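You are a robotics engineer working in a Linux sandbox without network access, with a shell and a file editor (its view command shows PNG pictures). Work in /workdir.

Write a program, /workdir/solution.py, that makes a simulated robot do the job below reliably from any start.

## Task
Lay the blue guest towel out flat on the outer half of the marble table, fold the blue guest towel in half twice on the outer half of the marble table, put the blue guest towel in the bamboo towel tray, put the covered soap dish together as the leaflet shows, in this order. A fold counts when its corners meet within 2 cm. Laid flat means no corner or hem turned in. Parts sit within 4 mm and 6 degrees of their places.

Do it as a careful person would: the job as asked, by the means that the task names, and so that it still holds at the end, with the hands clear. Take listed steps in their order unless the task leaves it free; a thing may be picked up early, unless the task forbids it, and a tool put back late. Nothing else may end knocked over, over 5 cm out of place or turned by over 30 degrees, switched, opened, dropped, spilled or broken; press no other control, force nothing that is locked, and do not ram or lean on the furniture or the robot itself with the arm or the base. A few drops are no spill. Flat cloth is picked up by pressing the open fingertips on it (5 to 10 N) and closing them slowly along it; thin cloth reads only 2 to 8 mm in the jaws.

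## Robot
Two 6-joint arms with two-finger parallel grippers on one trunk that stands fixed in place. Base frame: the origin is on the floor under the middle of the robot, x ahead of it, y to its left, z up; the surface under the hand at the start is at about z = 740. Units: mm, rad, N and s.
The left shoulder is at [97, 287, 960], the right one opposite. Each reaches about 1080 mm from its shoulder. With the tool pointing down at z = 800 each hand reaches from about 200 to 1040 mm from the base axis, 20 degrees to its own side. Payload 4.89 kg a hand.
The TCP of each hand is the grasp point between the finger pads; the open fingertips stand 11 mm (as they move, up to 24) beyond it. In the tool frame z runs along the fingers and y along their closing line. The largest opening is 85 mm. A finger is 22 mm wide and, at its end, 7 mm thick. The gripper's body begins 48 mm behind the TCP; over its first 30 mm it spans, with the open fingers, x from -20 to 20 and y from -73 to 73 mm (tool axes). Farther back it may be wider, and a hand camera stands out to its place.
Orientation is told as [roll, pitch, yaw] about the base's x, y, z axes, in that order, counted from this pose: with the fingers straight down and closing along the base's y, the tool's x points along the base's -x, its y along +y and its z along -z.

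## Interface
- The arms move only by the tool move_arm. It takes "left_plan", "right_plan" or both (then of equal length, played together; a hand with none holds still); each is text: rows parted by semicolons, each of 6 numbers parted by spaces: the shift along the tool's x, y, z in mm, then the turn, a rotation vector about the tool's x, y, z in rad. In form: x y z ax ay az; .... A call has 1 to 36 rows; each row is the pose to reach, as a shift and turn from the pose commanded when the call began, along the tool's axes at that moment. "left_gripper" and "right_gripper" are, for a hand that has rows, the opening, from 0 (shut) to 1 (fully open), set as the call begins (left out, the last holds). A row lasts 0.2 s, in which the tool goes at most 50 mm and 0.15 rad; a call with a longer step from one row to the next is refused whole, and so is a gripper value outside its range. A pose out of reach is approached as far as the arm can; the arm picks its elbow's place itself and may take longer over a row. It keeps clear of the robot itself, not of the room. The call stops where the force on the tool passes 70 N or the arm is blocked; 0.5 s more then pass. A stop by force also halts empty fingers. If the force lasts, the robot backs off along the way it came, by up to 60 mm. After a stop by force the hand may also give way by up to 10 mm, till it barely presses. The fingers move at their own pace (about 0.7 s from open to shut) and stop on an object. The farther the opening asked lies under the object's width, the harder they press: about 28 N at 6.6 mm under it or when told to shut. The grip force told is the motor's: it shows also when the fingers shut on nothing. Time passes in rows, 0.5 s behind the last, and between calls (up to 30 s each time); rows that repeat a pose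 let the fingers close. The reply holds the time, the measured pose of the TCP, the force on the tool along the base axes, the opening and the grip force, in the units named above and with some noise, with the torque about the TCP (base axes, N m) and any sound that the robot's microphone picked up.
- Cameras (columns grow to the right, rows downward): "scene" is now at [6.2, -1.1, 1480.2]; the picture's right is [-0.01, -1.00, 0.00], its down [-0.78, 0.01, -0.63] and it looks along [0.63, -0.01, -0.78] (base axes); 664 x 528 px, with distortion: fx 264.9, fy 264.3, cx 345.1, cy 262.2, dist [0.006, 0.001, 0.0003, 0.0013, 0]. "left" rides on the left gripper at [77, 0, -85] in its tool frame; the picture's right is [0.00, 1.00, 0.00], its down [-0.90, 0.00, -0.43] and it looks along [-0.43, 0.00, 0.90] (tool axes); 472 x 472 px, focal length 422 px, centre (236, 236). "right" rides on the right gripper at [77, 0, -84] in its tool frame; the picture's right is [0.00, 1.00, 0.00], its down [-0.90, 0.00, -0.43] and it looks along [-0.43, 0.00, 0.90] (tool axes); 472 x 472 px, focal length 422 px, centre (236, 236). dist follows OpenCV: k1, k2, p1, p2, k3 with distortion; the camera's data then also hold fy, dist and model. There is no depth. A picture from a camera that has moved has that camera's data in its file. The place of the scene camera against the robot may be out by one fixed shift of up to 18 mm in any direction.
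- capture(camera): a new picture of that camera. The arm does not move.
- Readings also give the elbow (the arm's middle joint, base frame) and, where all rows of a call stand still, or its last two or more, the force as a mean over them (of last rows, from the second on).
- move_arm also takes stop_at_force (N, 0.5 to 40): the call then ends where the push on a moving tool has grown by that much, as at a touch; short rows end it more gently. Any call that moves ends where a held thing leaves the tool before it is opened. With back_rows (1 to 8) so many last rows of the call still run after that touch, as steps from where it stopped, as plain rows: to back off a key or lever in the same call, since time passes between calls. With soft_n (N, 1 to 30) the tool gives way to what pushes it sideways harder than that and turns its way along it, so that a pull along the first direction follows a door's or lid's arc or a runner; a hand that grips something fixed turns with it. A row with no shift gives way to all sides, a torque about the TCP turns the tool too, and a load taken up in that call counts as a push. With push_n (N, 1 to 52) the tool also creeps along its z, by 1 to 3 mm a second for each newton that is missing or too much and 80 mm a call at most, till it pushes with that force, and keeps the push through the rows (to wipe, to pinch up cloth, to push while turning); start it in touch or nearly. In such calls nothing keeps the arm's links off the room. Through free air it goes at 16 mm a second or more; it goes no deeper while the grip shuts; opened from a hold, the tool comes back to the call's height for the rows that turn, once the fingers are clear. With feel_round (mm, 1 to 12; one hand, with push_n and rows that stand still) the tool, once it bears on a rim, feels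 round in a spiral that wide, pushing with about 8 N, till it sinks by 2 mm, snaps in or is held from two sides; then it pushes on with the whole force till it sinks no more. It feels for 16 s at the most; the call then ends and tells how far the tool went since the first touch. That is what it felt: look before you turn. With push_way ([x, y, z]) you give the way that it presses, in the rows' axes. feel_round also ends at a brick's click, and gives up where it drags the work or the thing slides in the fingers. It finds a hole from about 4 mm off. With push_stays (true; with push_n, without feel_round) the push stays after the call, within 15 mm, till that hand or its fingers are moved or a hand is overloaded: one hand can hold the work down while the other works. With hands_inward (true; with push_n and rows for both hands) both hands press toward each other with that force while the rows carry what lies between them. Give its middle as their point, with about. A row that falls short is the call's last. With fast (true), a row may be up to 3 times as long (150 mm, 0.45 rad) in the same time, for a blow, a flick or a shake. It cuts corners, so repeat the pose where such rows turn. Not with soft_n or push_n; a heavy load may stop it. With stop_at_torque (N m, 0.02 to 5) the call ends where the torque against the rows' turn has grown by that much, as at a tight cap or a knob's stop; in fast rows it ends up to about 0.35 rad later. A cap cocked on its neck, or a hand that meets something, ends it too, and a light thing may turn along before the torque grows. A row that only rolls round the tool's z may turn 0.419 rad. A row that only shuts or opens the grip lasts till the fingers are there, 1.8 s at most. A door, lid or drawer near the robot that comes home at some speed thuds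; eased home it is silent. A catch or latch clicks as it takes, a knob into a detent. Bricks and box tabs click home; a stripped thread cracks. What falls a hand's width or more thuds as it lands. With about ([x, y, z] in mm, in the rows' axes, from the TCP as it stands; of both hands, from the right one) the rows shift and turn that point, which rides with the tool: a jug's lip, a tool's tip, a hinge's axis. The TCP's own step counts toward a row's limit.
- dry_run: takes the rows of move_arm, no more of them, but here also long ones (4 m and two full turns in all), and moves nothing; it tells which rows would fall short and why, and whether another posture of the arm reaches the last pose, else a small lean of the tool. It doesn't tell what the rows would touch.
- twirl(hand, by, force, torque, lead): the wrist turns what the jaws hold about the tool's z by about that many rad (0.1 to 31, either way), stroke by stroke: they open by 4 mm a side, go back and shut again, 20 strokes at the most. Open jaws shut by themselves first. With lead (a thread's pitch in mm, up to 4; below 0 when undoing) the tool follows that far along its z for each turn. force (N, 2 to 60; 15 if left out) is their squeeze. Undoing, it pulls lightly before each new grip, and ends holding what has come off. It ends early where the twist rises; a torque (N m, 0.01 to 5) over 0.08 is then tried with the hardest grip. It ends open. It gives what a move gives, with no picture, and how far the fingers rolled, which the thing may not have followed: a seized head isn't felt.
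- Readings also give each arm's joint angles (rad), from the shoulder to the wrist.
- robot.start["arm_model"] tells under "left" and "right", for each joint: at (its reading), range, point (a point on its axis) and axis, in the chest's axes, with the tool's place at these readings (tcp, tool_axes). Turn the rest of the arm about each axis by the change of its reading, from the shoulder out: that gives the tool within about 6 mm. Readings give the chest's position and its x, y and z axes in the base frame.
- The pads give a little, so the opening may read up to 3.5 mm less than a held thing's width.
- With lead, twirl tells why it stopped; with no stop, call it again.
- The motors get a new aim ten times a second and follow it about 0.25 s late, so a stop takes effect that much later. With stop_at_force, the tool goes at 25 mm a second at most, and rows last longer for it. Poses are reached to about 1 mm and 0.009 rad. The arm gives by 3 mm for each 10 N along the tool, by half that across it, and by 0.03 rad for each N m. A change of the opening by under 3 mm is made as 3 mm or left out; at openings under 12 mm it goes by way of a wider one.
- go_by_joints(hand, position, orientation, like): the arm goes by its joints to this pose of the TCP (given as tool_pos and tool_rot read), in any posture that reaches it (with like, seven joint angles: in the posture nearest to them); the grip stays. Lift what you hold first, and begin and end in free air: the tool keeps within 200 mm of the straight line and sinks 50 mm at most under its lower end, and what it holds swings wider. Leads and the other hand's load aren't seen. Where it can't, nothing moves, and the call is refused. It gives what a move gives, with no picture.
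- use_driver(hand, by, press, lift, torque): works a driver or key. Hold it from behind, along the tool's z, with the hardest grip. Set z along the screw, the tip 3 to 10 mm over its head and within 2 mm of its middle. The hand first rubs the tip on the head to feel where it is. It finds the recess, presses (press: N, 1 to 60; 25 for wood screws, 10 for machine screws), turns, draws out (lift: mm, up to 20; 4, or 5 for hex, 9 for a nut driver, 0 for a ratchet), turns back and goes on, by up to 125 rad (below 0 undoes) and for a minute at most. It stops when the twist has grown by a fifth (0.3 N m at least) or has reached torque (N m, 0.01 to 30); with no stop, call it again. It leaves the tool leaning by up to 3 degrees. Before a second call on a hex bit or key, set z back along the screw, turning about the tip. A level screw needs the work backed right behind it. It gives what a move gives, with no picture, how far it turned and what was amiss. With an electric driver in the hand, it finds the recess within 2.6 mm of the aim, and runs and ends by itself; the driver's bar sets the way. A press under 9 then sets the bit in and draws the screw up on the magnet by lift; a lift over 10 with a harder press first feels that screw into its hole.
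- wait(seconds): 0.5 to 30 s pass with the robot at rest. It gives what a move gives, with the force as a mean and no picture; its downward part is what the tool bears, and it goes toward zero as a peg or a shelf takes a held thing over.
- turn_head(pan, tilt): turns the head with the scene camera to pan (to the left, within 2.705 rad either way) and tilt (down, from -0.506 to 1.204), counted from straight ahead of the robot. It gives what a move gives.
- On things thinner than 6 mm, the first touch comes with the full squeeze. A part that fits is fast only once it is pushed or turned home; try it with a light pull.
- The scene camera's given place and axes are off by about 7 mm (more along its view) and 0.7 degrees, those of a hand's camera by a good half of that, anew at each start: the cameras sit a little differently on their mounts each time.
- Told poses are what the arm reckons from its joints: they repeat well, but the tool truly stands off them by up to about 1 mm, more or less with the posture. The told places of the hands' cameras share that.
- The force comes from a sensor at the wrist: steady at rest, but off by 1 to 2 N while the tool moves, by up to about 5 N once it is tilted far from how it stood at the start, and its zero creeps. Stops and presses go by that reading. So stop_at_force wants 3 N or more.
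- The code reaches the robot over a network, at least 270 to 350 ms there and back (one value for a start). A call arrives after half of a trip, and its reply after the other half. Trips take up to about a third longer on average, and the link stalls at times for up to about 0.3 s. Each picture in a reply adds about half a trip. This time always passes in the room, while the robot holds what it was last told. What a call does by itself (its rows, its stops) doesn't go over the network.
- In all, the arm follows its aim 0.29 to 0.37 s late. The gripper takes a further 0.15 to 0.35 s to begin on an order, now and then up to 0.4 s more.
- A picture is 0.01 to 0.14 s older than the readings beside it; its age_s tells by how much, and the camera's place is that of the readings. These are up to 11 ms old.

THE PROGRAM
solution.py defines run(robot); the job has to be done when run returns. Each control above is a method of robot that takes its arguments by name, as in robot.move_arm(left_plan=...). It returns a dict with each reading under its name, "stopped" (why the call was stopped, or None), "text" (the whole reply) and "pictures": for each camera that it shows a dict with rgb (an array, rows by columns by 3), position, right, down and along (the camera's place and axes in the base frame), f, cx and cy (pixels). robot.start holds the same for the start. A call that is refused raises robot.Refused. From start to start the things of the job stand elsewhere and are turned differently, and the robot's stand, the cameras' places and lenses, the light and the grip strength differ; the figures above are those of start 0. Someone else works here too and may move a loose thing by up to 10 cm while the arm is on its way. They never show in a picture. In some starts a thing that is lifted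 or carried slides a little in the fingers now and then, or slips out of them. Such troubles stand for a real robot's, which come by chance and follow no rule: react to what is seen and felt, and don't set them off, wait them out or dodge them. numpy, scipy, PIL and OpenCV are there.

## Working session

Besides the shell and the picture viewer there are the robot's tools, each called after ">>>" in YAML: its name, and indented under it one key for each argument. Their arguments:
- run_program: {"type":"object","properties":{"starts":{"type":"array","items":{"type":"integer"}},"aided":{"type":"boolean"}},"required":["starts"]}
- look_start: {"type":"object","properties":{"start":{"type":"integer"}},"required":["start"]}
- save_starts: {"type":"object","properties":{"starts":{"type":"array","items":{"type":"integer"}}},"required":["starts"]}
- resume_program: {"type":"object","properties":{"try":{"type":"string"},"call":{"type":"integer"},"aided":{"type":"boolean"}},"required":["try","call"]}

Start 0 reads:
t: 0.0
left_tool_pos: [631.6, 441.9, 989.4]
left_tool_rot: [0.0, 0.002, 0.002]
left_ft_force: [0.0, 0.0, 0.0]
left_torque: [0.0, 0.0, 0.0]
left_width: 85.3
left_gripper_force: 0.0
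left_joint angles: [-0.274, 0.218, 0.0, 1.728, 1.944, 1.571, -0.272]
left_elbow: [150.0, 438.0, 1375.0]
right_tool_pos: [535.9, -164.5, 985.9]
right_tool_rot: [0.0, 0.0, 0.0]
right_ft_force: [0.0, 0.0, 0.0]
right_torque: [0.0, 0.0, 0.0]
right_width: 85.3
right_gripper_force: 0.0
right_joint angles: [0.243, 0.147, 0.0, 1.824, 1.97, 1.571, 0.243]
right_elbow: [119.0, -398.0, 1379.9]
chest position: [0.0, -0.0, 960.0]
chest axes: [[1.0, 0.0, 0.0], [0.0, 1.0, 0.0], [0.0, 0.0, 1.0]]
head pan, tilt: [-0.012, 0.894]
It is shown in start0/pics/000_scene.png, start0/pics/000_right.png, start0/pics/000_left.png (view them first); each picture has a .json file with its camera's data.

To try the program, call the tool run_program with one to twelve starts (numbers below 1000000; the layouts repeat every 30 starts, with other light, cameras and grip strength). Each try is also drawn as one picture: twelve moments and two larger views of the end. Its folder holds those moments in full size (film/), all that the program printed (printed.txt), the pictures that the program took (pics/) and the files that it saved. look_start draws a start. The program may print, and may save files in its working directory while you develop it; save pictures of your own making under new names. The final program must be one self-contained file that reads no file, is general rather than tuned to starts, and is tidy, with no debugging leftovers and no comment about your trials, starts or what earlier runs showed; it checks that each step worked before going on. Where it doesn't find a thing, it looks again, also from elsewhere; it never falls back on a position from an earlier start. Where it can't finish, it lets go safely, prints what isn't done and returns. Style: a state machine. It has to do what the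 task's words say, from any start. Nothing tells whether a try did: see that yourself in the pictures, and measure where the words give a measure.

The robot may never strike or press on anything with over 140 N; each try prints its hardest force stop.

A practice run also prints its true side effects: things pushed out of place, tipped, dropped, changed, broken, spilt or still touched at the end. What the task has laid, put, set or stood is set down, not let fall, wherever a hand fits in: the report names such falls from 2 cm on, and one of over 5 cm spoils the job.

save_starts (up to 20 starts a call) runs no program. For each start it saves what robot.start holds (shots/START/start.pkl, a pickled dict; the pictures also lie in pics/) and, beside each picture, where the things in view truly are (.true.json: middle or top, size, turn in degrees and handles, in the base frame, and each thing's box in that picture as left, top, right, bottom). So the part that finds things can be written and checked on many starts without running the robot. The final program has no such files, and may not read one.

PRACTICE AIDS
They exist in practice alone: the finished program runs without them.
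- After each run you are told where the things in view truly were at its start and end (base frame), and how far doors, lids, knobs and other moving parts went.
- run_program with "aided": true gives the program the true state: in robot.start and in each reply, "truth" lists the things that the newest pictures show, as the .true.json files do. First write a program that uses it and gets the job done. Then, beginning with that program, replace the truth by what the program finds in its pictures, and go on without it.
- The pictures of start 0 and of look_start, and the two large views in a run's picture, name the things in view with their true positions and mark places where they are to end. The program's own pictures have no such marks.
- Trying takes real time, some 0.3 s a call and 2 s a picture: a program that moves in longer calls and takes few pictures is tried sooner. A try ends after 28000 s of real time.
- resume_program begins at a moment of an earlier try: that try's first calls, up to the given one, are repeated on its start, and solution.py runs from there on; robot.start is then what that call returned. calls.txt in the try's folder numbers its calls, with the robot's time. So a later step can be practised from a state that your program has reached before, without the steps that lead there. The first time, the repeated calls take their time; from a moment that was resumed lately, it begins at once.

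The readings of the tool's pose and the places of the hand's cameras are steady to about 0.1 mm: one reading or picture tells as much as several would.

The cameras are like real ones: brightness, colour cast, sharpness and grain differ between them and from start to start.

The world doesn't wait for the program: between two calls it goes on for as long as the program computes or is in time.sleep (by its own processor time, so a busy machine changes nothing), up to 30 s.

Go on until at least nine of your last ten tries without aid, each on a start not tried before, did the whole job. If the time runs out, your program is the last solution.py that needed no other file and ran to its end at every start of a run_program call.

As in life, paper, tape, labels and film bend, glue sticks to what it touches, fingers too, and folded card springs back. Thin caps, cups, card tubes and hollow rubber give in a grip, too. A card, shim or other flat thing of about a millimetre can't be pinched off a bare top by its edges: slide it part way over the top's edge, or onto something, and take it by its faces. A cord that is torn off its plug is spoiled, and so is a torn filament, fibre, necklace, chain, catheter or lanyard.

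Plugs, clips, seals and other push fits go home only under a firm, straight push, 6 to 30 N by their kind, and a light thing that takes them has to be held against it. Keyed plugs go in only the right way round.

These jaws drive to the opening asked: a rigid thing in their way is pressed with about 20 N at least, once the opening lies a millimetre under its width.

```bash
cd /workdir; ls -laR . | head -50; nproc; free -g; python3 -V
```

```text
.:
total 16
drwxr-xr-x  4 agent agent 4096 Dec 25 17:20 .
drwxr-xr-x 22 root  root  4096 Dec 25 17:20 ..
drwxr-xr-x  2 agent agent 4096 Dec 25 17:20 pics
drwxr-xr-x  3 agent agent 4096 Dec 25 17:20 start0

./pics:
total 8
drwxr-xr-x 2 agent agent 4096 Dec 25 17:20 .
drwxr-xr-x 4 agent agent 4096 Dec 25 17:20 ..

./start0:
total 12
drwxr-xr-x 3 agent agent 4096 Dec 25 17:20 .
drwxr-xr-x 4 agent agent 4096 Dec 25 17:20 ..
drwxr-xr-x 2 agent agent 4096 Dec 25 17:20 pics

./start0/pics:
total 1144
drwxr-xr-x 2 agent agent   4096 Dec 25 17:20 .
drwxr-xr-x 3 agent agent   4096 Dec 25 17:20 ..
-rw-r--r-- 1 agent agent    189 Jan  1  1970 000_left.json
-rw-r--r-- 1 agent agent 327300 Jan  1  1970 000_left.png
-rw-r--r-- 1 agent agent    194 Jan  1  1970 000_right.json
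-rw-r--r-- 1 agent agent 283721 Jan  1  1970 000_right.png
-rw-r--r-- 1 agent agent    269 Jan  1  1970 000_scene.json
-rw-r--r-- 1 agent agent 533232 Jan  1  1970 000_scene.png
2
               total        used        free      shared  buff/cache   available
Mem:               3           0           3           0           0           3
Swap:              0           0           0
Python 3.13.15
```

View /workdir/start0/pics/000_scene.png

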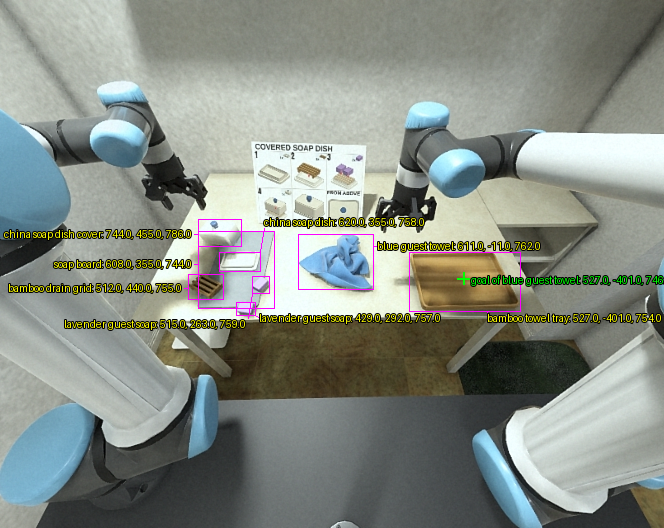

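View /workdir/start0/pics/000_right.png

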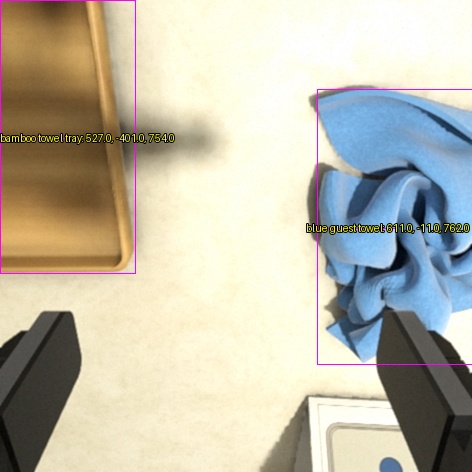

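View /workdir/start0/pics/000_left.png

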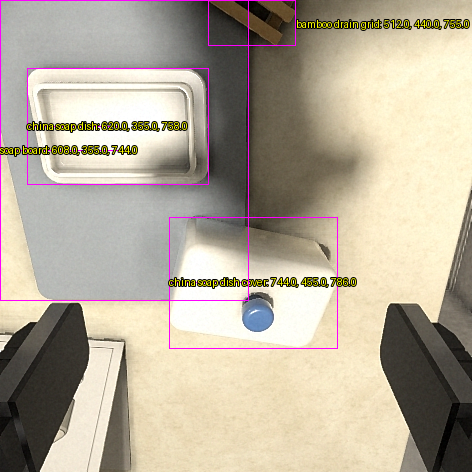

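>>> save_starts:
  starts: [0,1,2,3,4,5,6,7,8,9,10,11,12,13,14,15,16,17,18,19]

```text
shots/0: start.pkl, pics/000_scene.true.json, pics/000_right.true.json, pics/000_left.true.json
shots/1: start.pkl, pics/000_scene.true.json, pics/000_right.true.json, pics/000_left.true.json
shots/2: start.pkl, pics/000_scene.true.json, pics/000_right.true.json, pics/000_left.true.json
shots/3: start.pkl, pics/000_scene.true.json, pics/000_right.true.json, pics/000_left.true.json
shots/4: start.pkl, pics/000_scene.true.json, pics/000_right.true.json, pics/000_left.true.json
shots/5: start.pkl, pics/000_scene.true.json, pics/000_right.true.json, pics/000_left.true.json
shots/6: start.pkl, pics/000_scene.true.json, pics/000_right.true.json, pics/000_left.true.json
shots/7: start.pkl, pics/000_scene.true.json, pics/000_right.true.json, pics/000_left.true.json
shots/8: start.pkl, pics/000_scene.true.json, pics/000_right.true.json, pics/000_left.true.json
shots/9: start.pkl, pics/000_scene.true.json, pics/000_right.true.json, pics/000_left.true.json
shots/10: start.pkl, pics/000_scene.true.json, pics/000_right.true.json, pics/000_left.true.json
shots/11: start.pkl, pics/000_scene.true.json, pics/000_right.true.json, pics/000_left.true.json
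shots/12: start.pkl, pics/000_scene.true.json, pics/000_right.true.json, pics/000_left.true.json
shots/13: start.pkl, pics/000_scene.true.json, pics/000_right.true.json, pics/000_left.true.json
shots/14: start.pkl, pics/000_scene.true.json, pics/000_right.true.json, pics/000_left.true.json
shots/15: start.pkl, pics/000_scene.true.json, pics/000_right.true.json, pics/000_left.true.json
shots/16: start.pkl, pics/000_scene.true.json, pics/000_right.true.json, pics/000_left.true.json
shots/17: start.pkl, pics/000_scene.true.json, pics/000_right.true.json, pics/000_left.true.json
shots/18: start.pkl, pics/000_scene.true.json, pics/000_right.true.json, pics/000_left.true.json
shots/19: start.pkl, pics/000_scene.true.json, pics/000_right.true.json, pics/000_left.true.json
```

```bash
cd /workdir; cat start0/pics/*.json; ls -R shots | head -40; pip list 2>/dev/null
```

```text
{"position": [554.6, 441.8, 1074.4], "right": [-0.001, 1.0, 0.0006], "down": [0.9033, 0.0006, 0.429], "along": [0.429, 0.0011, -0.9033], "f": 421.5, "cx": 236.0, "cy": 236.0, "age_s": 0.05}{"position": [458.9, -165.3, 1070.3], "right": [0.0007, 1.0, 0.0012], "down": [0.9025, -0.0011, 0.4306], "along": [0.4306, 0.0007, -0.9025], "f": 421.5, "cx": 236.0, "cy": 236.0, "age_s": 0.043}{"position": [6.2, -1.1, 1480.2], "right": [-0.0122, -0.9999, 0.0], "down": [-0.7793, 0.0095, -0.6266], "along": [0.6266, -0.0077, -0.7793], "f": 264.9, "cx": 345.1, "cy": 262.2, "fy": 264.3, "dist": [0.006, 0.001, 0.0003, 0.0013, 0], "model": "radial", "age_s": 0.054}shots:
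0
1
10
11
12
13
14
15
16
17
18
19
2
3
4
5
6
7
8
9

shots/0:
pics
start.pkl

shots/0/pics:
000_left.json
000_left.png
000_left.true.json
000_right.json
000_right.png
000_right.true.json
000_scene.json
000_scene.png
000_scene.true.json

shots/1:
pics
start.pkl
```

>>> save_starts:
  starts: [20,21,22,23,24,25,26,27,28,29]

```text
shots/20: start.pkl, pics/000_scene.true.json, pics/000_right.true.json, pics/000_left.true.json
shots/21: start.pkl, pics/000_scene.true.json, pics/000_right.true.json, pics/000_left.true.json
shots/22: start.pkl, pics/000_scene.true.json, pics/000_right.true.json, pics/000_left.true.json
shots/23: start.pkl, pics/000_scene.true.json, pics/000_right.true.json, pics/000_left.true.json
shots/24: start.pkl, pics/000_scene.true.json, pics/000_right.true.json, pics/000_left.true.json
shots/25: start.pkl, pics/000_scene.true.json, pics/000_right.true.json, pics/000_left.true.json
shots/26: start.pkl, pics/000_scene.true.json, pics/000_right.true.json, pics/000_left.true.json
shots/27: start.pkl, pics/000_scene.true.json, pics/000_right.true.json, pics/000_left.true.json
shots/28: start.pkl, pics/000_scene.true.json, pics/000_right.true.json, pics/000_left.true.json
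shots/29: start.pkl, pics/000_scene.true.json, pics/000_right.true.json, pics/000_left.true.json
```

```bash
cd /workdir; cat shots/0/pics/000_scene.true.json; echo; python3 -c "
import pickle,numpy as np
d=pickle.load(open('shots/0/start.pkl','rb'))
for k,v in d.items():
    if k=='pictures':
        for c,p in v.items(): print(c,{kk:(vv if kk!='rgb' else vv.shape) for kk,vv in p.items()})
    else: print(k,':',v)
import cv2,scipy,PIL; print(cv2.__version__,scipy.__version__,np.__version__)
"; python3 -c "import matplotlib" ; python3 -c "import mujoco"; python3 -c "import skimage"; which gcc g++
```

```text
{"time_s": 0.0, "things": [{"name": "blue guest towel", "centre": [611.0, -11.0, 762.0], "corners": [[562.0, 99.0, 757.0], [502.0, -104.0, 759.0], [736.0, -50.0, 747.0], [613.0, 149.0, 748.0]], "top_z": 818.0, "own_corners": [[713.0, -77.0, 743.0], [600.0, -56.0, 743.0], [502.0, -104.0, 759.0], [613.0, 149.0, 748.0]], "lies_open": 0.29, "box": [298, 234, 373, 289]}, {"name": "outer half of the marble table", "top": [613.0, 0.0, 740.0], "size": [1270.0, 420.0], "yaw": 90.0}, {"name": "tray", "top": [527.0, -401.0, 746.0], "size": [288.0, 208.0], "yaw": -90.0}, {"name": "bamboo drain grid", "centre": [512.0, 440.0, 755.0], "size": [100.0, 56.0, 22.0], "yaw": -120.0, "tilt": 5, "foot_top_z": [740.0, 771.0], "box": [188, 274, 223, 299]}, {"name": "lavender guest soap", "centre": [429.0, 292.0, 757.0], "size": [46.0, 34.0, 22.0], "yaw": -98.0, "tilt": 18, "foot_top_z": [740.0, 773.0], "box": [236, 302, 255, 315]}, {"name": "lavender guest soap", "centre": [515.0, 263.0, 759.0], "size": [46.0, 34.0, 22.0], "yaw": 147.0, "tilt": 0, "foot_top_z": [748.0, 770.0], "box": [252, 276, 269, 293]}, {"name": "china soap dish cover", "centre": [744.0, 455.0, 786.0], "size": [123.0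, 79.0, 78.0], "yaw": -105.0, "tilt": 6, "foot_top_z": [740.0, 833.0], "box": [198, 219, 241, 246]}, {"name": "china soap dish", "centre": [620.0, 355.0, 758.0], "size": [130.0, 86.0, 20.0], "yaw": -90.0, "tilt": 0, "foot_top_z": [748.0, 768.0], "box": [219, 252, 260, 271]}, {"name": "soap board", "centre": [608.0, 355.0, 744.0], "size": [190.0, 340.0, 8.0], "yaw": -90.0, "tilt": 0, "foot_top_z": [740.0, 748.0], "box": [198, 231, 274, 308]}, {"name": "bamboo towel tray", "centre": [527.0, -401.0, 754.0], "size": [300.0, 220.0, 28.0], "yaw": -90.0, "tilt": 0, "foot_top_z": [740.0, 768.0], "box": [409, 252, 520, 311]}]}
stopped : None
text : t: 0.0
left_tool_pos: [631.6, 441.9, 989.4]
left_tool_rot: [0.0, 0.002, 0.002]
left_ft_force: [0.0, 0.0, 0.0]
left_torque: [0.0, 0.0, 0.0]
left_width: 85.3
left_gripper_force: 0.0
left_joint angles: [-0.274, 0.218, 0.0, 1.728, 1.944, 1.571, -0.272]
left_elbow: [150.0, 438.0, 1375.0]
right_tool_pos: [535.9, -164.5, 985.9]
right_tool_rot: [0.0, 0.0, 0.0]
right_ft_force: [0.0, 0.0, 0.0]
right_torque: [0.0, 0.0, 0.0]
right_width: 85.3
right_gripper_force: 0.0
right_joint angles: [0.243, 0.147, 0.0, 1.824, 1.97, 1.571, 0.243]
right_elbow: [119.0, -398.0, 1379.9]
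chest position: [0.0, -0.0, 960.0]
chest axes: [[1.0, 0.0, 0.0], [0.0, 1.0, 0.0], [0.0, 0.0, 1.0]]
head pan, tilt: [-0.012, 0.894]
t : 0.0
left_tool_pos : [631.6, 441.9, 989.4]
left_tool_rot : [0.0, 0.002, 0.002]
left_ft_force : [0.0, 0.0, 0.0]
left_torque : [0.0, 0.0, 0.0]
left_width : 85.3
left_gripper_force : 0.0
left_joint angles : [-0.274, 0.218, 0.0, 1.728, 1.944, 1.571, -0.272]
left_elbow : [150.0, 438.0, 1375.0]
right_tool_pos : [535.9, -164.5, 985.9]
right_tool_rot : [0.0, 0.0, 0.0]
right_ft_force : [0.0, 0.0, 0.0]
right_torque : [0.0, 0.0, 0.0]
right_width : 85.3
right_gripper_force : 0.0
right_joint angles : [0.243, 0.147, 0.0, 1.824, 1.97, 1.571, 0.243]
right_elbow : [119.0, -398.0, 1379.9]
chest position : [0.0, -0.0, 960.0]
chest axes : [[1.0, 0.0, 0.0], [0.0, 1.0, 0.0], [0.0, 0.0, 1.0]]
head pan, tilt : [-0.012, 0.894]
scene {'position': array([ 6.2000e+00, -1.1000e+00,  1.4802e+03]), 'right': array([-0.0122, -0.9999,  0.    ]), 'down': array([-0.7793,  0.0095, -0.6266]), 'along': array([ 0.6266, -0.0077, -0.7793]), 'f': 264.9, 'cx': 345.1, 'cy': 262.2, 'fy': 264.3, 'dist': array([0.006 , 0.001 , 0.0003, 0.0013, 0.    ]), 'model': 'radial', 'age_s': 0.054, 'rgb': (528, 664, 3)}
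right {'position': array([ 458.9, -165.3, 1070.3]), 'right': array([7.0e-04, 1.0e+00, 1.2e-03]), 'down': array([ 0.9025, -0.0011,  0.4306]), 'along': array([ 4.306e-01,  7.000e-04, -9.025e-01]), 'f': 421.5, 'cx': 236.0, 'cy': 236.0, 'age_s': 0.043, 'rgb': (472, 472, 3)}
left {'position': array([ 554.6,  441.8, 1074.4]), 'right': array([-1.e-03,  1.e+00,  6.e-04]), 'down': array([9.033e-01, 6.000e-04, 4.290e-01]), 'along': array([ 0.429 ,  0.0011, -0.9033]), 'f': 421.5, 'cx': 236.0, 'cy': 236.0, 'age_s': 0.05, 'rgb': (472, 472, 3)}
arm_model : {'left': {'at': [-0.27489, 0.21764, 0.0, 1.72788, 1.94395, 1.57062, -0.27279], 'range': [[-2.96706, 2.96706], [-1.65806, 1.95477], [0.0, 0.0], [0.03491, 2.86234], [-1.15192, 4.76475], [-2.96706, 2.96706], [-3.05433, 3.05433]], 'point': [[60.0, 420.0, 0.0], [97.5, 287.2, 0.0], [97.5, 287.2, 0.0], [150.2, 438.2, 415.0], [501.3, 537.2, 271.5], [535.8, 415.0, 271.5], [631.9, 442.0, 171.4]], 'axis': [[0.0, 0.0, -1.0], [-0.2714, 0.9625, 0.0], [0.0, 0.0, 0.0], [-0.2714, 0.9625, 0.0], [0.2714, -0.9625, 0.0], [0.9625, 0.2714, -0.0015], [0.0014, 0.0007, 1.0]], 'slides': [False, False, False, False, False, False, False], 'tcp': [631.7, 441.9, 29.3], 'tool_axes': [[-1.0, -0.002, 0.0014], [-0.002, 1.0, -0.0007], [-0.0014, -0.0007, -1.0]]}, 'right': {'at': [0.2419, 0.14678, 0.0, 1.82387, 1.971, 1.57062, 0.24173], 'range': [[-2.96706, 2.96706], [-1.65806, 1.95477], [0.0, 0.0], [0.03491, 2.86234], [-1.15192, 4.76475], [-2.96706, 2.96706], [-3.05433, 3.05433]], 'point': [[60.0, -420.0, 0.0], [26.9, -286.0, 0.0], [26.9, -286.0, 0.0], [118.7, -398.3, 420.4], [469.3, -311.8, 267.8], [438.8, -188.5, 267.8], [535.9, -164.5, 167.8]], 'axis': [[0.0, 0.0, 1.0], [-0.2396, 0.9709, 0.0], [0.0, 0.0, 0.0], [-0.2396, 0.9709, 0.0], [0.2396, -0.9709, 0.0], [-0.9709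, -0.2396, -0.0003], [0.0002, 0.0002, -1.0]], 'slides': [False, False, False, False, False, False, False], 'tcp': [536.0, -164.5, 25.8], 'tool_axes': [[-1.0, -0.0001, -0.0002], [-0.0001, 1.0, 0.0002], [0.0002, 0.0002, -1.0]]}}
4.12.0 1.16.1 2.3.5Traceback (most recent call last):
  File "<string>", line 1, in <module>
    import matplotlib
ModuleNotFoundError: No module named 'matplotlib'
Traceback (most recent call last):
  File "<string>", line 1, in <module>
    import skimage
ModuleNotFoundError: No module named 'skimage'
which: no gcc in (/usr/local/sbin:/usr/local/bin:/usr/sbin:/usr/bin:/sbin:/bin)
which: no g++ in (/usr/local/sbin:/usr/local/bin:/usr/sbin:/usr/bin:/sbin:/bin)
```

```bash
cd /workdir; mkdir -p dev; cat > dev/mont.py <<'E'
import pickle,numpy as np,cv2,sys
def mont(ims,cols):
    h=max(i.shape[0] for i in ims); w=max(i.shape[1] for i in ims)
    rows=(len(ims)+cols-1)//cols
    M=np.zeros((rows*h,cols*w,3),np.uint8)
    for k,i in enumerate(ims):
        if i.ndim==2: i=np.dstack([i]*3)
        M[k//cols*h:k//cols*h+i.shape[0],k%cols*w:k%cols*w+i.shape[1]]=i
    return M
def save(p,rgb): cv2.imwrite(p,rgb[...,::-1])
if __name__=='__main__':
    for b in range(0,30,10):
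        ims=[]
        for s in range(b,b+10):
            d=pickle.load(open(f'shots/{s}/start.pkl','rb'))
            im=d['pictures']['scene']['rgb'][100:370,90:600].copy()
            cv2.putText(im,str(s),(5,20),0,0.7,(255,0,0),2)
            ims.append(im)
        save(f'dev/m{b}.png',mont(ims,3))
E
python3 dev/mont.py
python3 - <<'E'
import json
for s in range(30):
    t=json.load(open(f'/workdir/shots/{s}/pics/000_scene.true.json'))['things']
    print('---',s)
    for x in t:
        print('  ',x['name'][:22].ljust(22),x.get('centre',x.get('top')),x.get('size',''),x.get('yaw',''),x.get('tilt',''),x.get('foot_top_z',''),x.get('lies_open',''),x.get('top_z',''))
    if s==7: break
E
```

```text
--- 0
   blue guest towel       [611.0, -11.0, 762.0]     0.29 818.0
   outer half of the marb [613.0, 0.0, 740.0] [1270.0, 420.0] 90.0    
   tray                   [527.0, -401.0, 746.0] [288.0, 208.0] -90.0    
   bamboo drain grid      [512.0, 440.0, 755.0] [100.0, 56.0, 22.0] -120.0 5 [740.0, 771.0]  
   lavender guest soap    [429.0, 292.0, 757.0] [46.0, 34.0, 22.0] -98.0 18 [740.0, 773.0]  
   lavender guest soap    [515.0, 263.0, 759.0] [46.0, 34.0, 22.0] 147.0 0 [748.0, 770.0]  
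   china soap dish cover  [744.0, 455.0, 786.0] [123.0, 79.0, 78.0] -105.0 6 [740.0, 833.0]  
   china soap dish        [620.0, 355.0, 758.0] [130.0, 86.0, 20.0] -90.0 0 [748.0, 768.0]  
   soap board             [608.0, 355.0, 744.0] [190.0, 340.0, 8.0] -90.0 0 [740.0, 748.0]  
   bamboo towel tray      [527.0, -401.0, 754.0] [300.0, 220.0, 28.0] -90.0 0 [740.0, 768.0]  
--- 1
   blue guest towel       [704.0, 136.0, 760.0]     0.32 810.0
   outer half of the marb [663.0, 150.0, 740.0] [1270.0, 420.0] 90.0    
   tray                   [595.0, -162.0, 746.0] [288.0, 208.0] -98.0    
   bamboo drain grid      [553.0, 595.0, 755.0] [100.0, 56.0, 22.0] 134.0 5 [740.0, 771.0]  
   lavender guest soap    [493.0, 479.0, 759.0] [46.0, 34.0, 22.0] -157.0 0 [748.0, 770.0]  
   lavender guest soap    [578.0, 455.0, 759.0] [46.0, 34.0, 22.0] -93.0 0 [748.0, 770.0]  
   china soap dish cover  [783.0, 505.0, 787.0] [123.0, 79.0, 78.0] -90.0 0 [748.0, 826.0]  
   bamboo towel tray      [595.0, -162.0, 754.0] [300.0, 220.0, 28.0] -98.0 0 [740.0, 768.0]  
   soap board             [658.0, 505.0, 744.0] [190.0, 340.0, 8.0] -90.0 0 [740.0, 748.0]  
   china soap dish        [670.0, 505.0, 758.0] [130.0, 86.0, 20.0] -90.0 0 [748.0, 768.0]  
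--- 2
   blue guest towel       [543.0, 25.0, 761.0]     0.32 820.0
   outer half of the marb [613.0, 50.0, 740.0] [1270.0, 420.0] 90.0    
   tray                   [544.0, -250.0, 746.0] [288.0, 208.0] -91.0    
   bamboo drain grid      [474.0, 445.0, 759.0] [100.0, 56.0, 22.0] -94.0 0 [748.0, 770.0]  
   lavender guest soap    [430.0, 302.0, 756.0] [46.0, 34.0, 22.0] 62.0 15 [740.0, 773.0]  
   lavender guest soap    [507.0, 301.0, 757.0] [46.0, 34.0, 22.0] -103.0 14 [740.0, 774.0]  
   china soap dish cover  [733.0, 405.0, 787.0] [123.0, 79.0, 78.0] -90.0 0 [748.0, 826.0]  
   china soap dish        [620.0, 405.0, 758.0] [130.0, 86.0, 20.0] -90.0 0 [748.0, 768.0]  
   soap board             [608.0, 405.0, 744.0] [190.0, 340.0, 8.0] -90.0 0 [740.0, 748.0]  
   bamboo towel tray      [544.0, -250.0, 754.0] [300.0, 220.0, 28.0] -91.0 0 [740.0, 768.0]  
--- 3
   blue guest towel       [493.0, 239.0, 760.0]     0.31 810.0
   outer half of the marb [513.0, 200.0, 740.0] [1270.0, 420.0] 90.0    
   tray                   [444.0, -179.0, 746.0] [288.0, 208.0] -89.0    
   lavender guest soap    [329.0, 451.0, 756.0] [46.0, 34.0, 22.0] -164.0 15 [740.0, 773.0]  
   lavender guest soap    [371.0, 533.0, 759.0] [46.0, 34.0, 22.0] -166.0 0 [748.0, 770.0]  
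   china soap dish cover  [633.0, 555.0, 787.0] [123.0, 79.0, 78.0] -90.0 0 [748.0, 826.0]  
   china soap dish        [520.0, 555.0, 758.0] [130.0, 86.0, 20.0] -90.0 0 [748.0, 768.0]  
   soap board             [508.0, 555.0, 744.0] [190.0, 340.0, 8.0] -90.0 0 [740.0, 748.0]  
   soap dish leaflet      [792.0, 217.0, 873.0] [420.0, 193.0, 265.0] -107.0 0 [740.0, 1005.0]  
   bamboo towel tray      [444.0, -179.0, 754.0] [300.0, 220.0, 28.0] -89.0 0 [740.0, 768.0]  
--- 4
   blue guest towel       [607.0, 2.0, 762.0]     0.29 820.0
   outer half of the marb [613.0, 50.0, 740.0] [1270.0, 420.0] 90.0    
   tray                   [547.0, -306.0, 746.0] [288.0, 208.0] -89.0    
   bamboo drain grid      [533.0, 346.0, 755.0] [100.0, 56.0, 22.0] -91.0 5 [740.0, 771.0]  
   lavender guest soap    [427.0, 380.0, 757.0] [46.0, 34.0, 22.0] 127.0 13 [740.0, 774.0]  
   lavender guest soap    [718.0, 331.0, 759.0] [46.0, 34.0, 22.0] 85.0 0 [748.0, 770.0]  
   china soap dish cover  [759.0, 468.0, 787.0] [123.0, 79.0, 78.0] 151.0 0 [748.0, 826.0]  
   china soap dish        [620.0, 405.0, 758.0] [130.0, 86.0, 20.0] -90.0 0 [748.0, 768.0]  
   soap board             [608.0, 405.0, 744.0] [190.0, 340.0, 8.0] -90.0 0 [740.0, 748.0]  
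   bamboo towel tray      [547.0, -306.0, 754.0] [300.0, 220.0, 28.0] -89.0 0 [740.0, 768.0]  
--- 5
   blue guest towel       [536.0, 144.0, 759.0]     0.32 803.0
   outer half of the marb [563.0, 100.0, 740.0] [1270.0, 420.0] 90.0    
   tray                   [481.0, -254.0, 746.0] [288.0, 208.0] -88.0    
   bamboo drain grid      [404.0, 487.0, 759.0] [100.0, 56.0, 22.0] 55.0 0 [748.0, 770.0]  
   lavender guest soap    [463.0, 357.0, 758.0] [46.0, 34.0, 22.0] -44.0 16 [740.0, 777.0]  
   lavender guest soap    [623.0, 350.0, 756.0] [46.0, 34.0, 22.0] 175.0 18 [740.0, 772.0]  
   china soap dish cover  [738.0, 530.0, 784.0] [123.0, 79.0, 78.0] 143.0 5 [740.0, 828.0]  
   china soap dish        [570.0, 455.0, 758.0] [130.0, 86.0, 20.0] -90.0 0 [748.0, 768.0]  
   soap board             [558.0, 455.0, 744.0] [190.0, 340.0, 8.0] -90.0 0 [740.0, 748.0]  
   bamboo towel tray      [481.0, -254.0, 754.0] [300.0, 220.0, 28.0] -88.0 0 [740.0, 768.0]  
--- 6
   blue guest towel       [628.0, 132.0, 761.0]     0.32 818.0
   outer half of the marb [663.0, 100.0, 740.0] [1270.0, 420.0] 90.0    
   tray                   [580.0, -259.0, 746.0] [288.0, 208.0] -88.0    
   bamboo drain grid      [515.0, 523.0, 755.0] [100.0, 56.0, 22.0] -21.0 5 [740.0, 771.0]  
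   lavender guest soap    [509.0, 373.0, 759.0] [46.0, 34.0, 22.0] -68.0 0 [748.0, 770.0]  
   lavender guest soap    [578.0, 405.0, 759.0] [46.0, 34.0, 22.0] -93.0 0 [748.0, 770.0]  
   china soap dish cover  [840.0, 537.0, 784.0] [123.0, 79.0, 78.0] -75.0 6 [740.0, 827.0]  
   bamboo towel tray      [580.0, -259.0, 754.0] [300.0, 220.0, 28.0] -88.0 0 [740.0, 768.0]  
   soap board             [658.0, 455.0, 744.0] [190.0, 340.0, 8.0] -90.0 0 [740.0, 748.0]  
   china soap dish        [670.0, 455.0, 758.0] [130.0, 86.0, 20.0] -90.0 0 [748.0, 768.0]  
--- 7
   blue guest towel       [593.0, 151.0, 761.0]     0.32 816.0
   outer half of the marb [563.0, 150.0, 740.0] [1270.0, 420.0] 90.0    
   tray                   [481.0, -205.0, 746.0] [288.0, 208.0] -90.0    
   bamboo drain grid      [459.0, 597.0, 755.0] [100.0, 56.0, 22.0] 127.0 5 [740.0, 771.0]  
   lavender guest soap    [408.0, 439.0, 759.0] [46.0, 34.0, 22.0] -19.0 0 [748.0, 770.0]  
   lavender guest soap    [478.0, 455.0, 759.0] [46.0, 34.0, 22.0] -93.0 0 [748.0, 770.0]  
   china soap dish cover  [683.0, 505.0, 787.0] [123.0, 79.0, 78.0] -90.0 0 [748.0, 826.0]  
   china soap dish        [570.0, 505.0, 758.0] [130.0, 86.0, 20.0] -90.0 0 [748.0, 768.0]  
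   soap board             [558.0, 505.0, 744.0] [190.0, 340.0, 8.0] -90.0 0 [740.0, 748.0]  
   bamboo towel tray      [481.0, -205.0, 754.0] [300.0, 220.0, 28.0] -90.0 0 [740.0, 768.0]  
   soap dish leaflet      [868.0, 221.0, 873.0] [420.0, 193.0, 265.0] -84.0 0 [740.0, 1005.0]  
```

View /workdir/dev/m0.png

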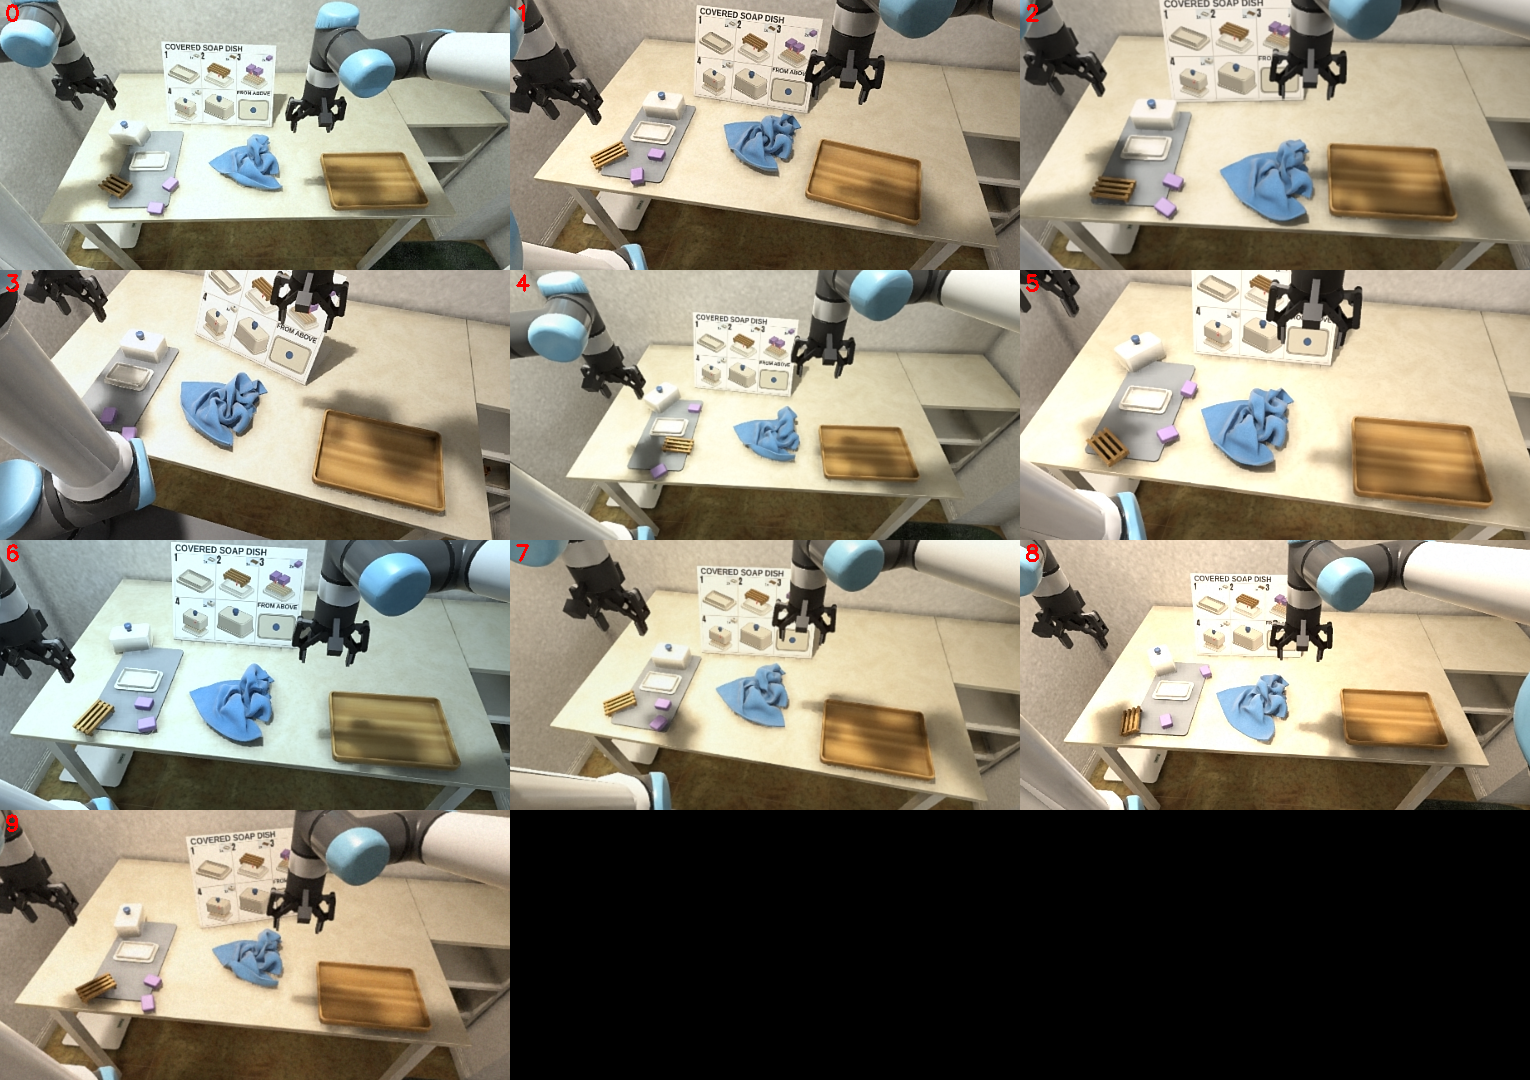

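View /workdir/dev/m10.png

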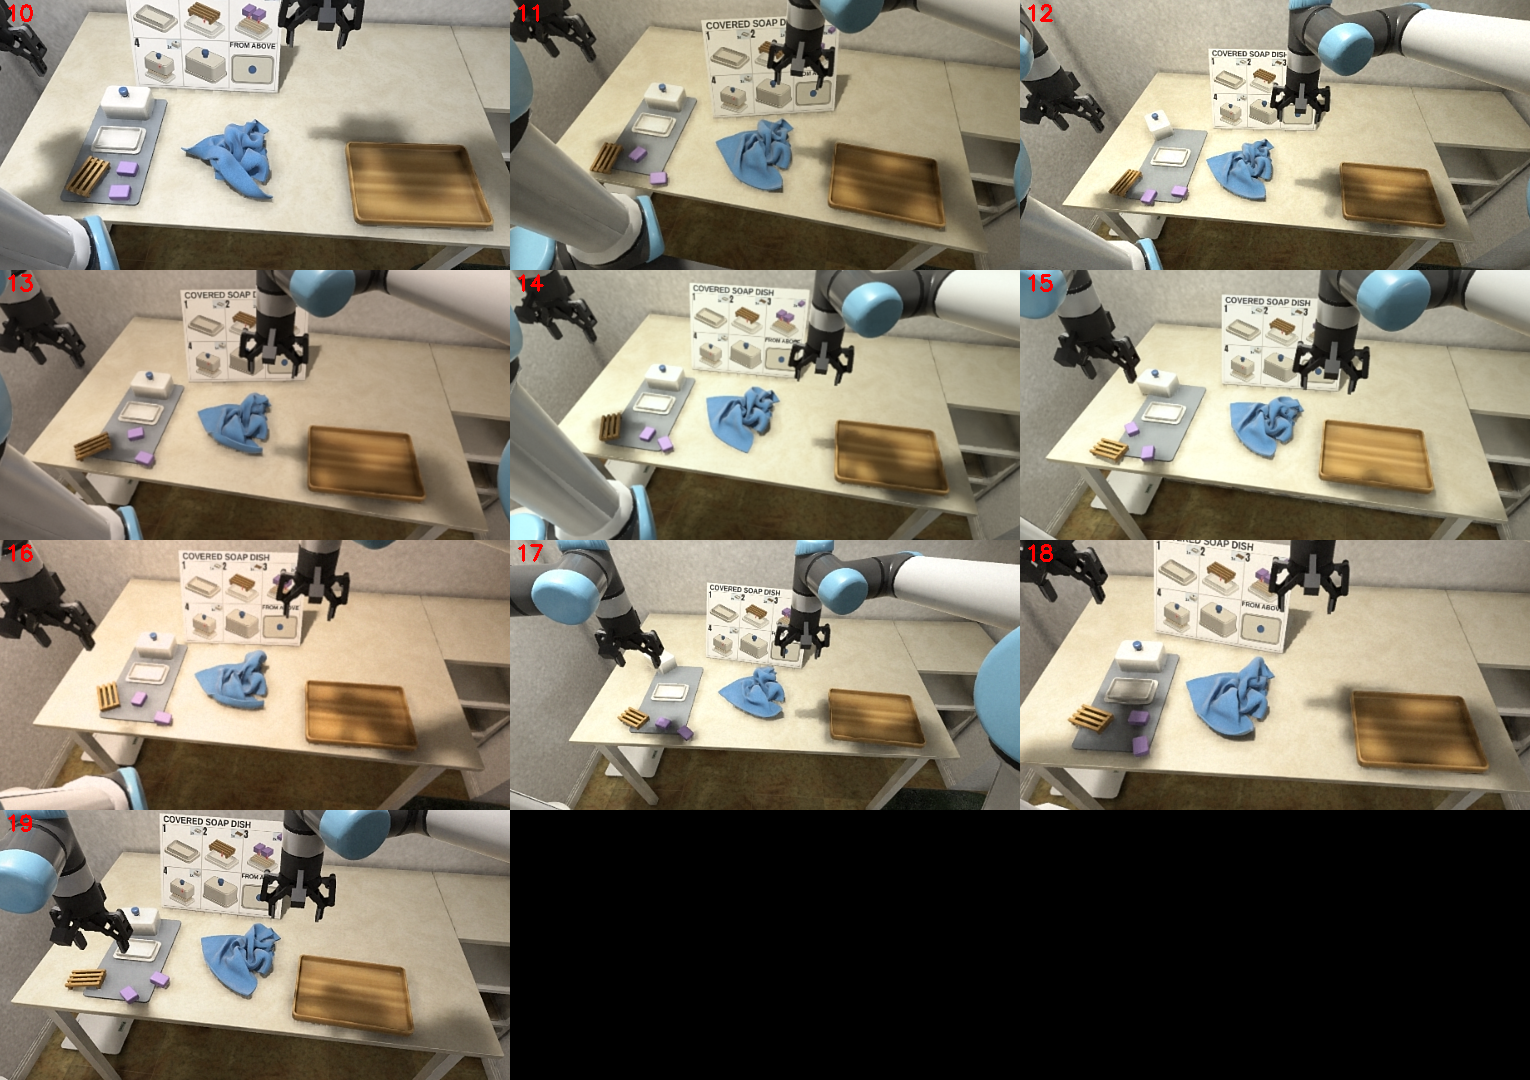

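View /workdir/dev/m20.png

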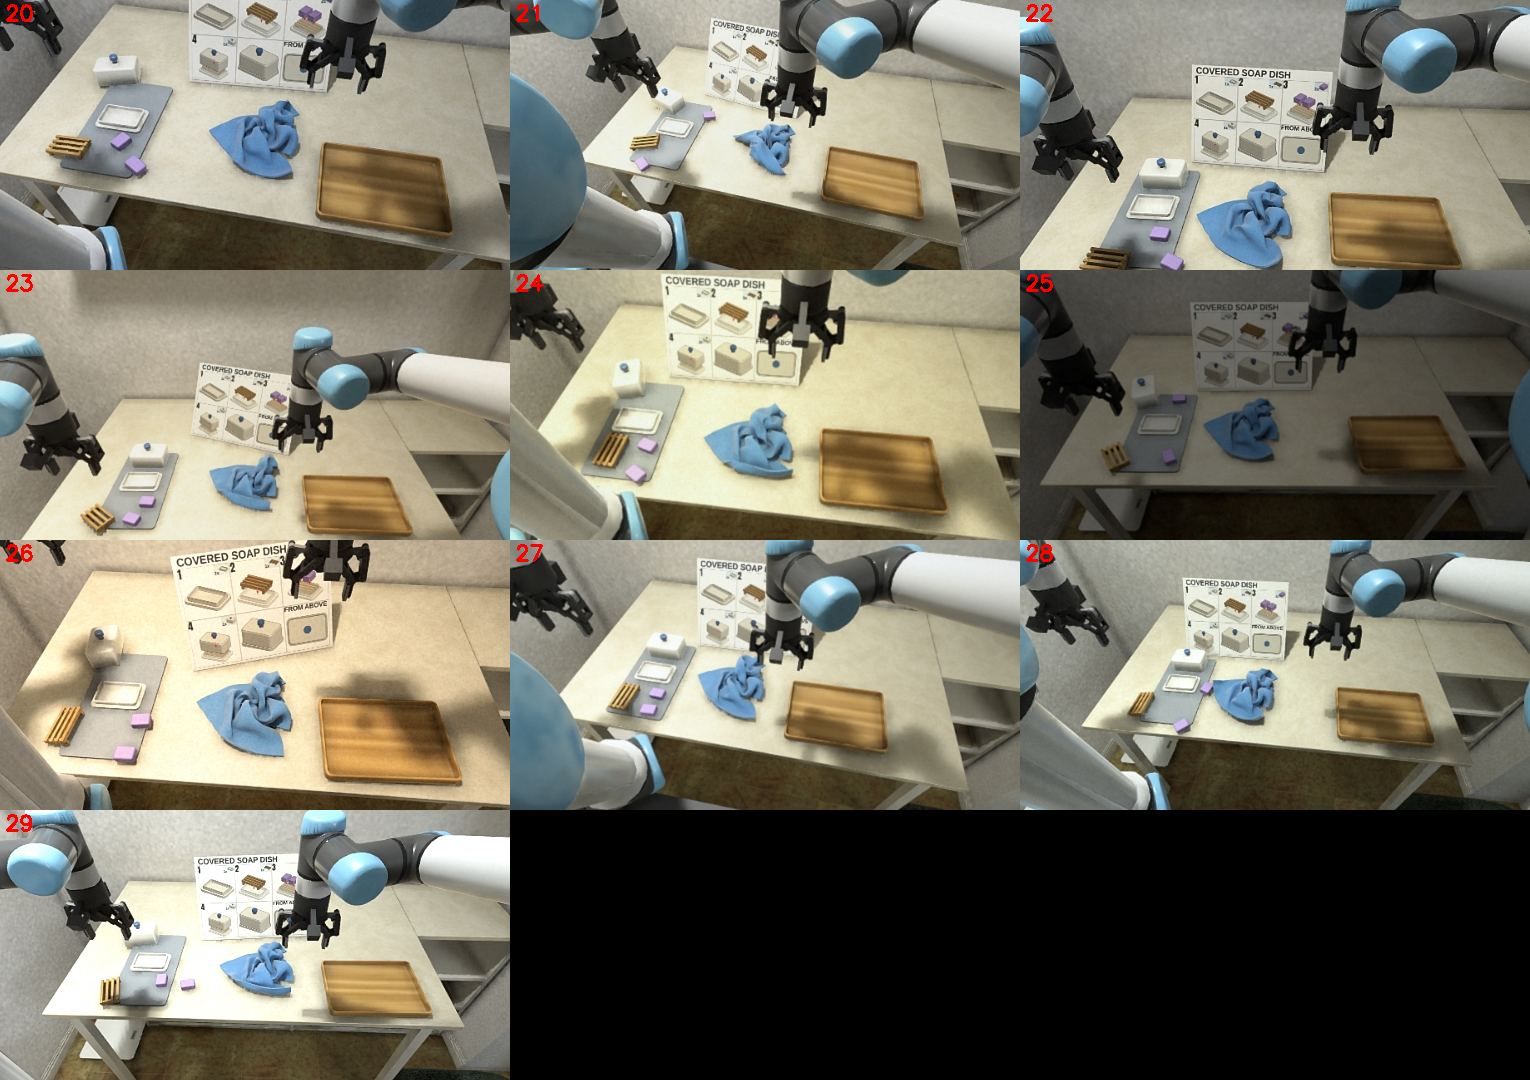

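```bash
cd /workdir; python3 - <<'E'
import json,pickle
for s in range(30):
    T={}
    for c in ['scene','left','right']:
        for x in json.load(open(f'/workdir/shots/{s}/pics/000_{c}.true.json'))['things']:
            T.setdefault(x['name'],[])
            if x.get('centre',x.get('top')) not in [y.get('centre',y.get('top')) for y in T[x['name']]]: T[x['name']].append(x)
    tb=T['outer half of the marble table'][0]['top']
    def f(n):
        return ' '.join('(%d,%d,%d,t%d)'%(x['centre'][0]-tb[0],x['centre'][1]-tb[1],x.get('yaw',0),x.get('tilt',0)) for x in T.get(n,[]))
    print(s,tb[:2],'tw',f('blue guest towel'),'tray',f('bamboo towel tray'),'leaf',f('soap dish leaflet'),'grid',f('bamboo drain grid'),'soap',f('lavender guest soap'),'cov',f('china soap dish cover'),'dish',f('china soap dish'), [k for k in T if k not in ('blue guest towel','bamboo towel tray','soap dish leaflet','bamboo drain grid','lavender guest soap','china soap dish cover','china soap dish','soap board','tray','outer half of the marble table')])
E
```

```text
0 [613.0, 0.0] tw (-2,-11,0,t0) tray (-86,-401,-90,t0) leaf  grid (-101,440,-120,t5) soap (-184,292,-98,t18) (-98,263,147,t0) cov (131,455,-105,t6) dish (7,355,-90,t0) []
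1 [663.0, 150.0] tw (41,-14,0,t0) tray (-68,-312,-98,t0) leaf  grid (-110,445,134,t5) soap (-170,329,-157,t0) (-85,305,-93,t0) cov (120,355,-90,t0) dish (7,355,-90,t0) []
2 [613.0, 50.0] tw (-70,-25,0,t0) tray (-69,-300,-91,t0) leaf  grid (-139,395,-94,t0) soap (-183,252,62,t15) (-106,251,-103,t14) cov (120,355,-90,t0) dish (7,355,-90,t0) []
3 [513.0, 200.0] tw (-20,39,0,t0) tray (-69,-379,-89,t0) leaf (279,17,-107,t0) grid  soap (-184,251,-164,t15) (-142,333,-166,t0) cov (120,355,-90,t0) dish (7,355,-90,t0) []
4 [613.0, 50.0] tw (-6,-48,0,t0) tray (-66,-356,-89,t0) leaf  grid (-80,296,-91,t5) soap (-186,330,127,t13) (105,281,85,t0) cov (146,418,151,t0) dish (7,355,-90,t0) []
5 [563.0, 100.0] tw (-27,44,0,t0) tray (-82,-354,-88,t0) leaf  grid (-159,387,55,t0) soap (-100,257,-44,t16) (60,250,175,t18) cov (175,430,143,t5) dish (7,355,-90,t0) []
6 [663.0, 100.0] tw (-35,32,0,t0) tray (-83,-359,-88,t0) leaf  grid (-148,423,-21,t5) soap (-154,273,-68,t0) (-85,305,-93,t0) cov (177,437,-75,t6) dish (7,355,-90,t0) []
7 [563.0, 150.0] tw (30,1,0,t0) tray (-82,-355,-90,t0) leaf (305,71,-84,t0) grid (-104,447,127,t5) soap (-155,289,-19,t0) (-85,305,-93,t0) cov (120,355,-90,t0) dish (7,355,-90,t0) []Traceback (most recent call last):
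  File "<stdin>", line 8, in <module>
KeyError: 'outer half of the marble table'
```

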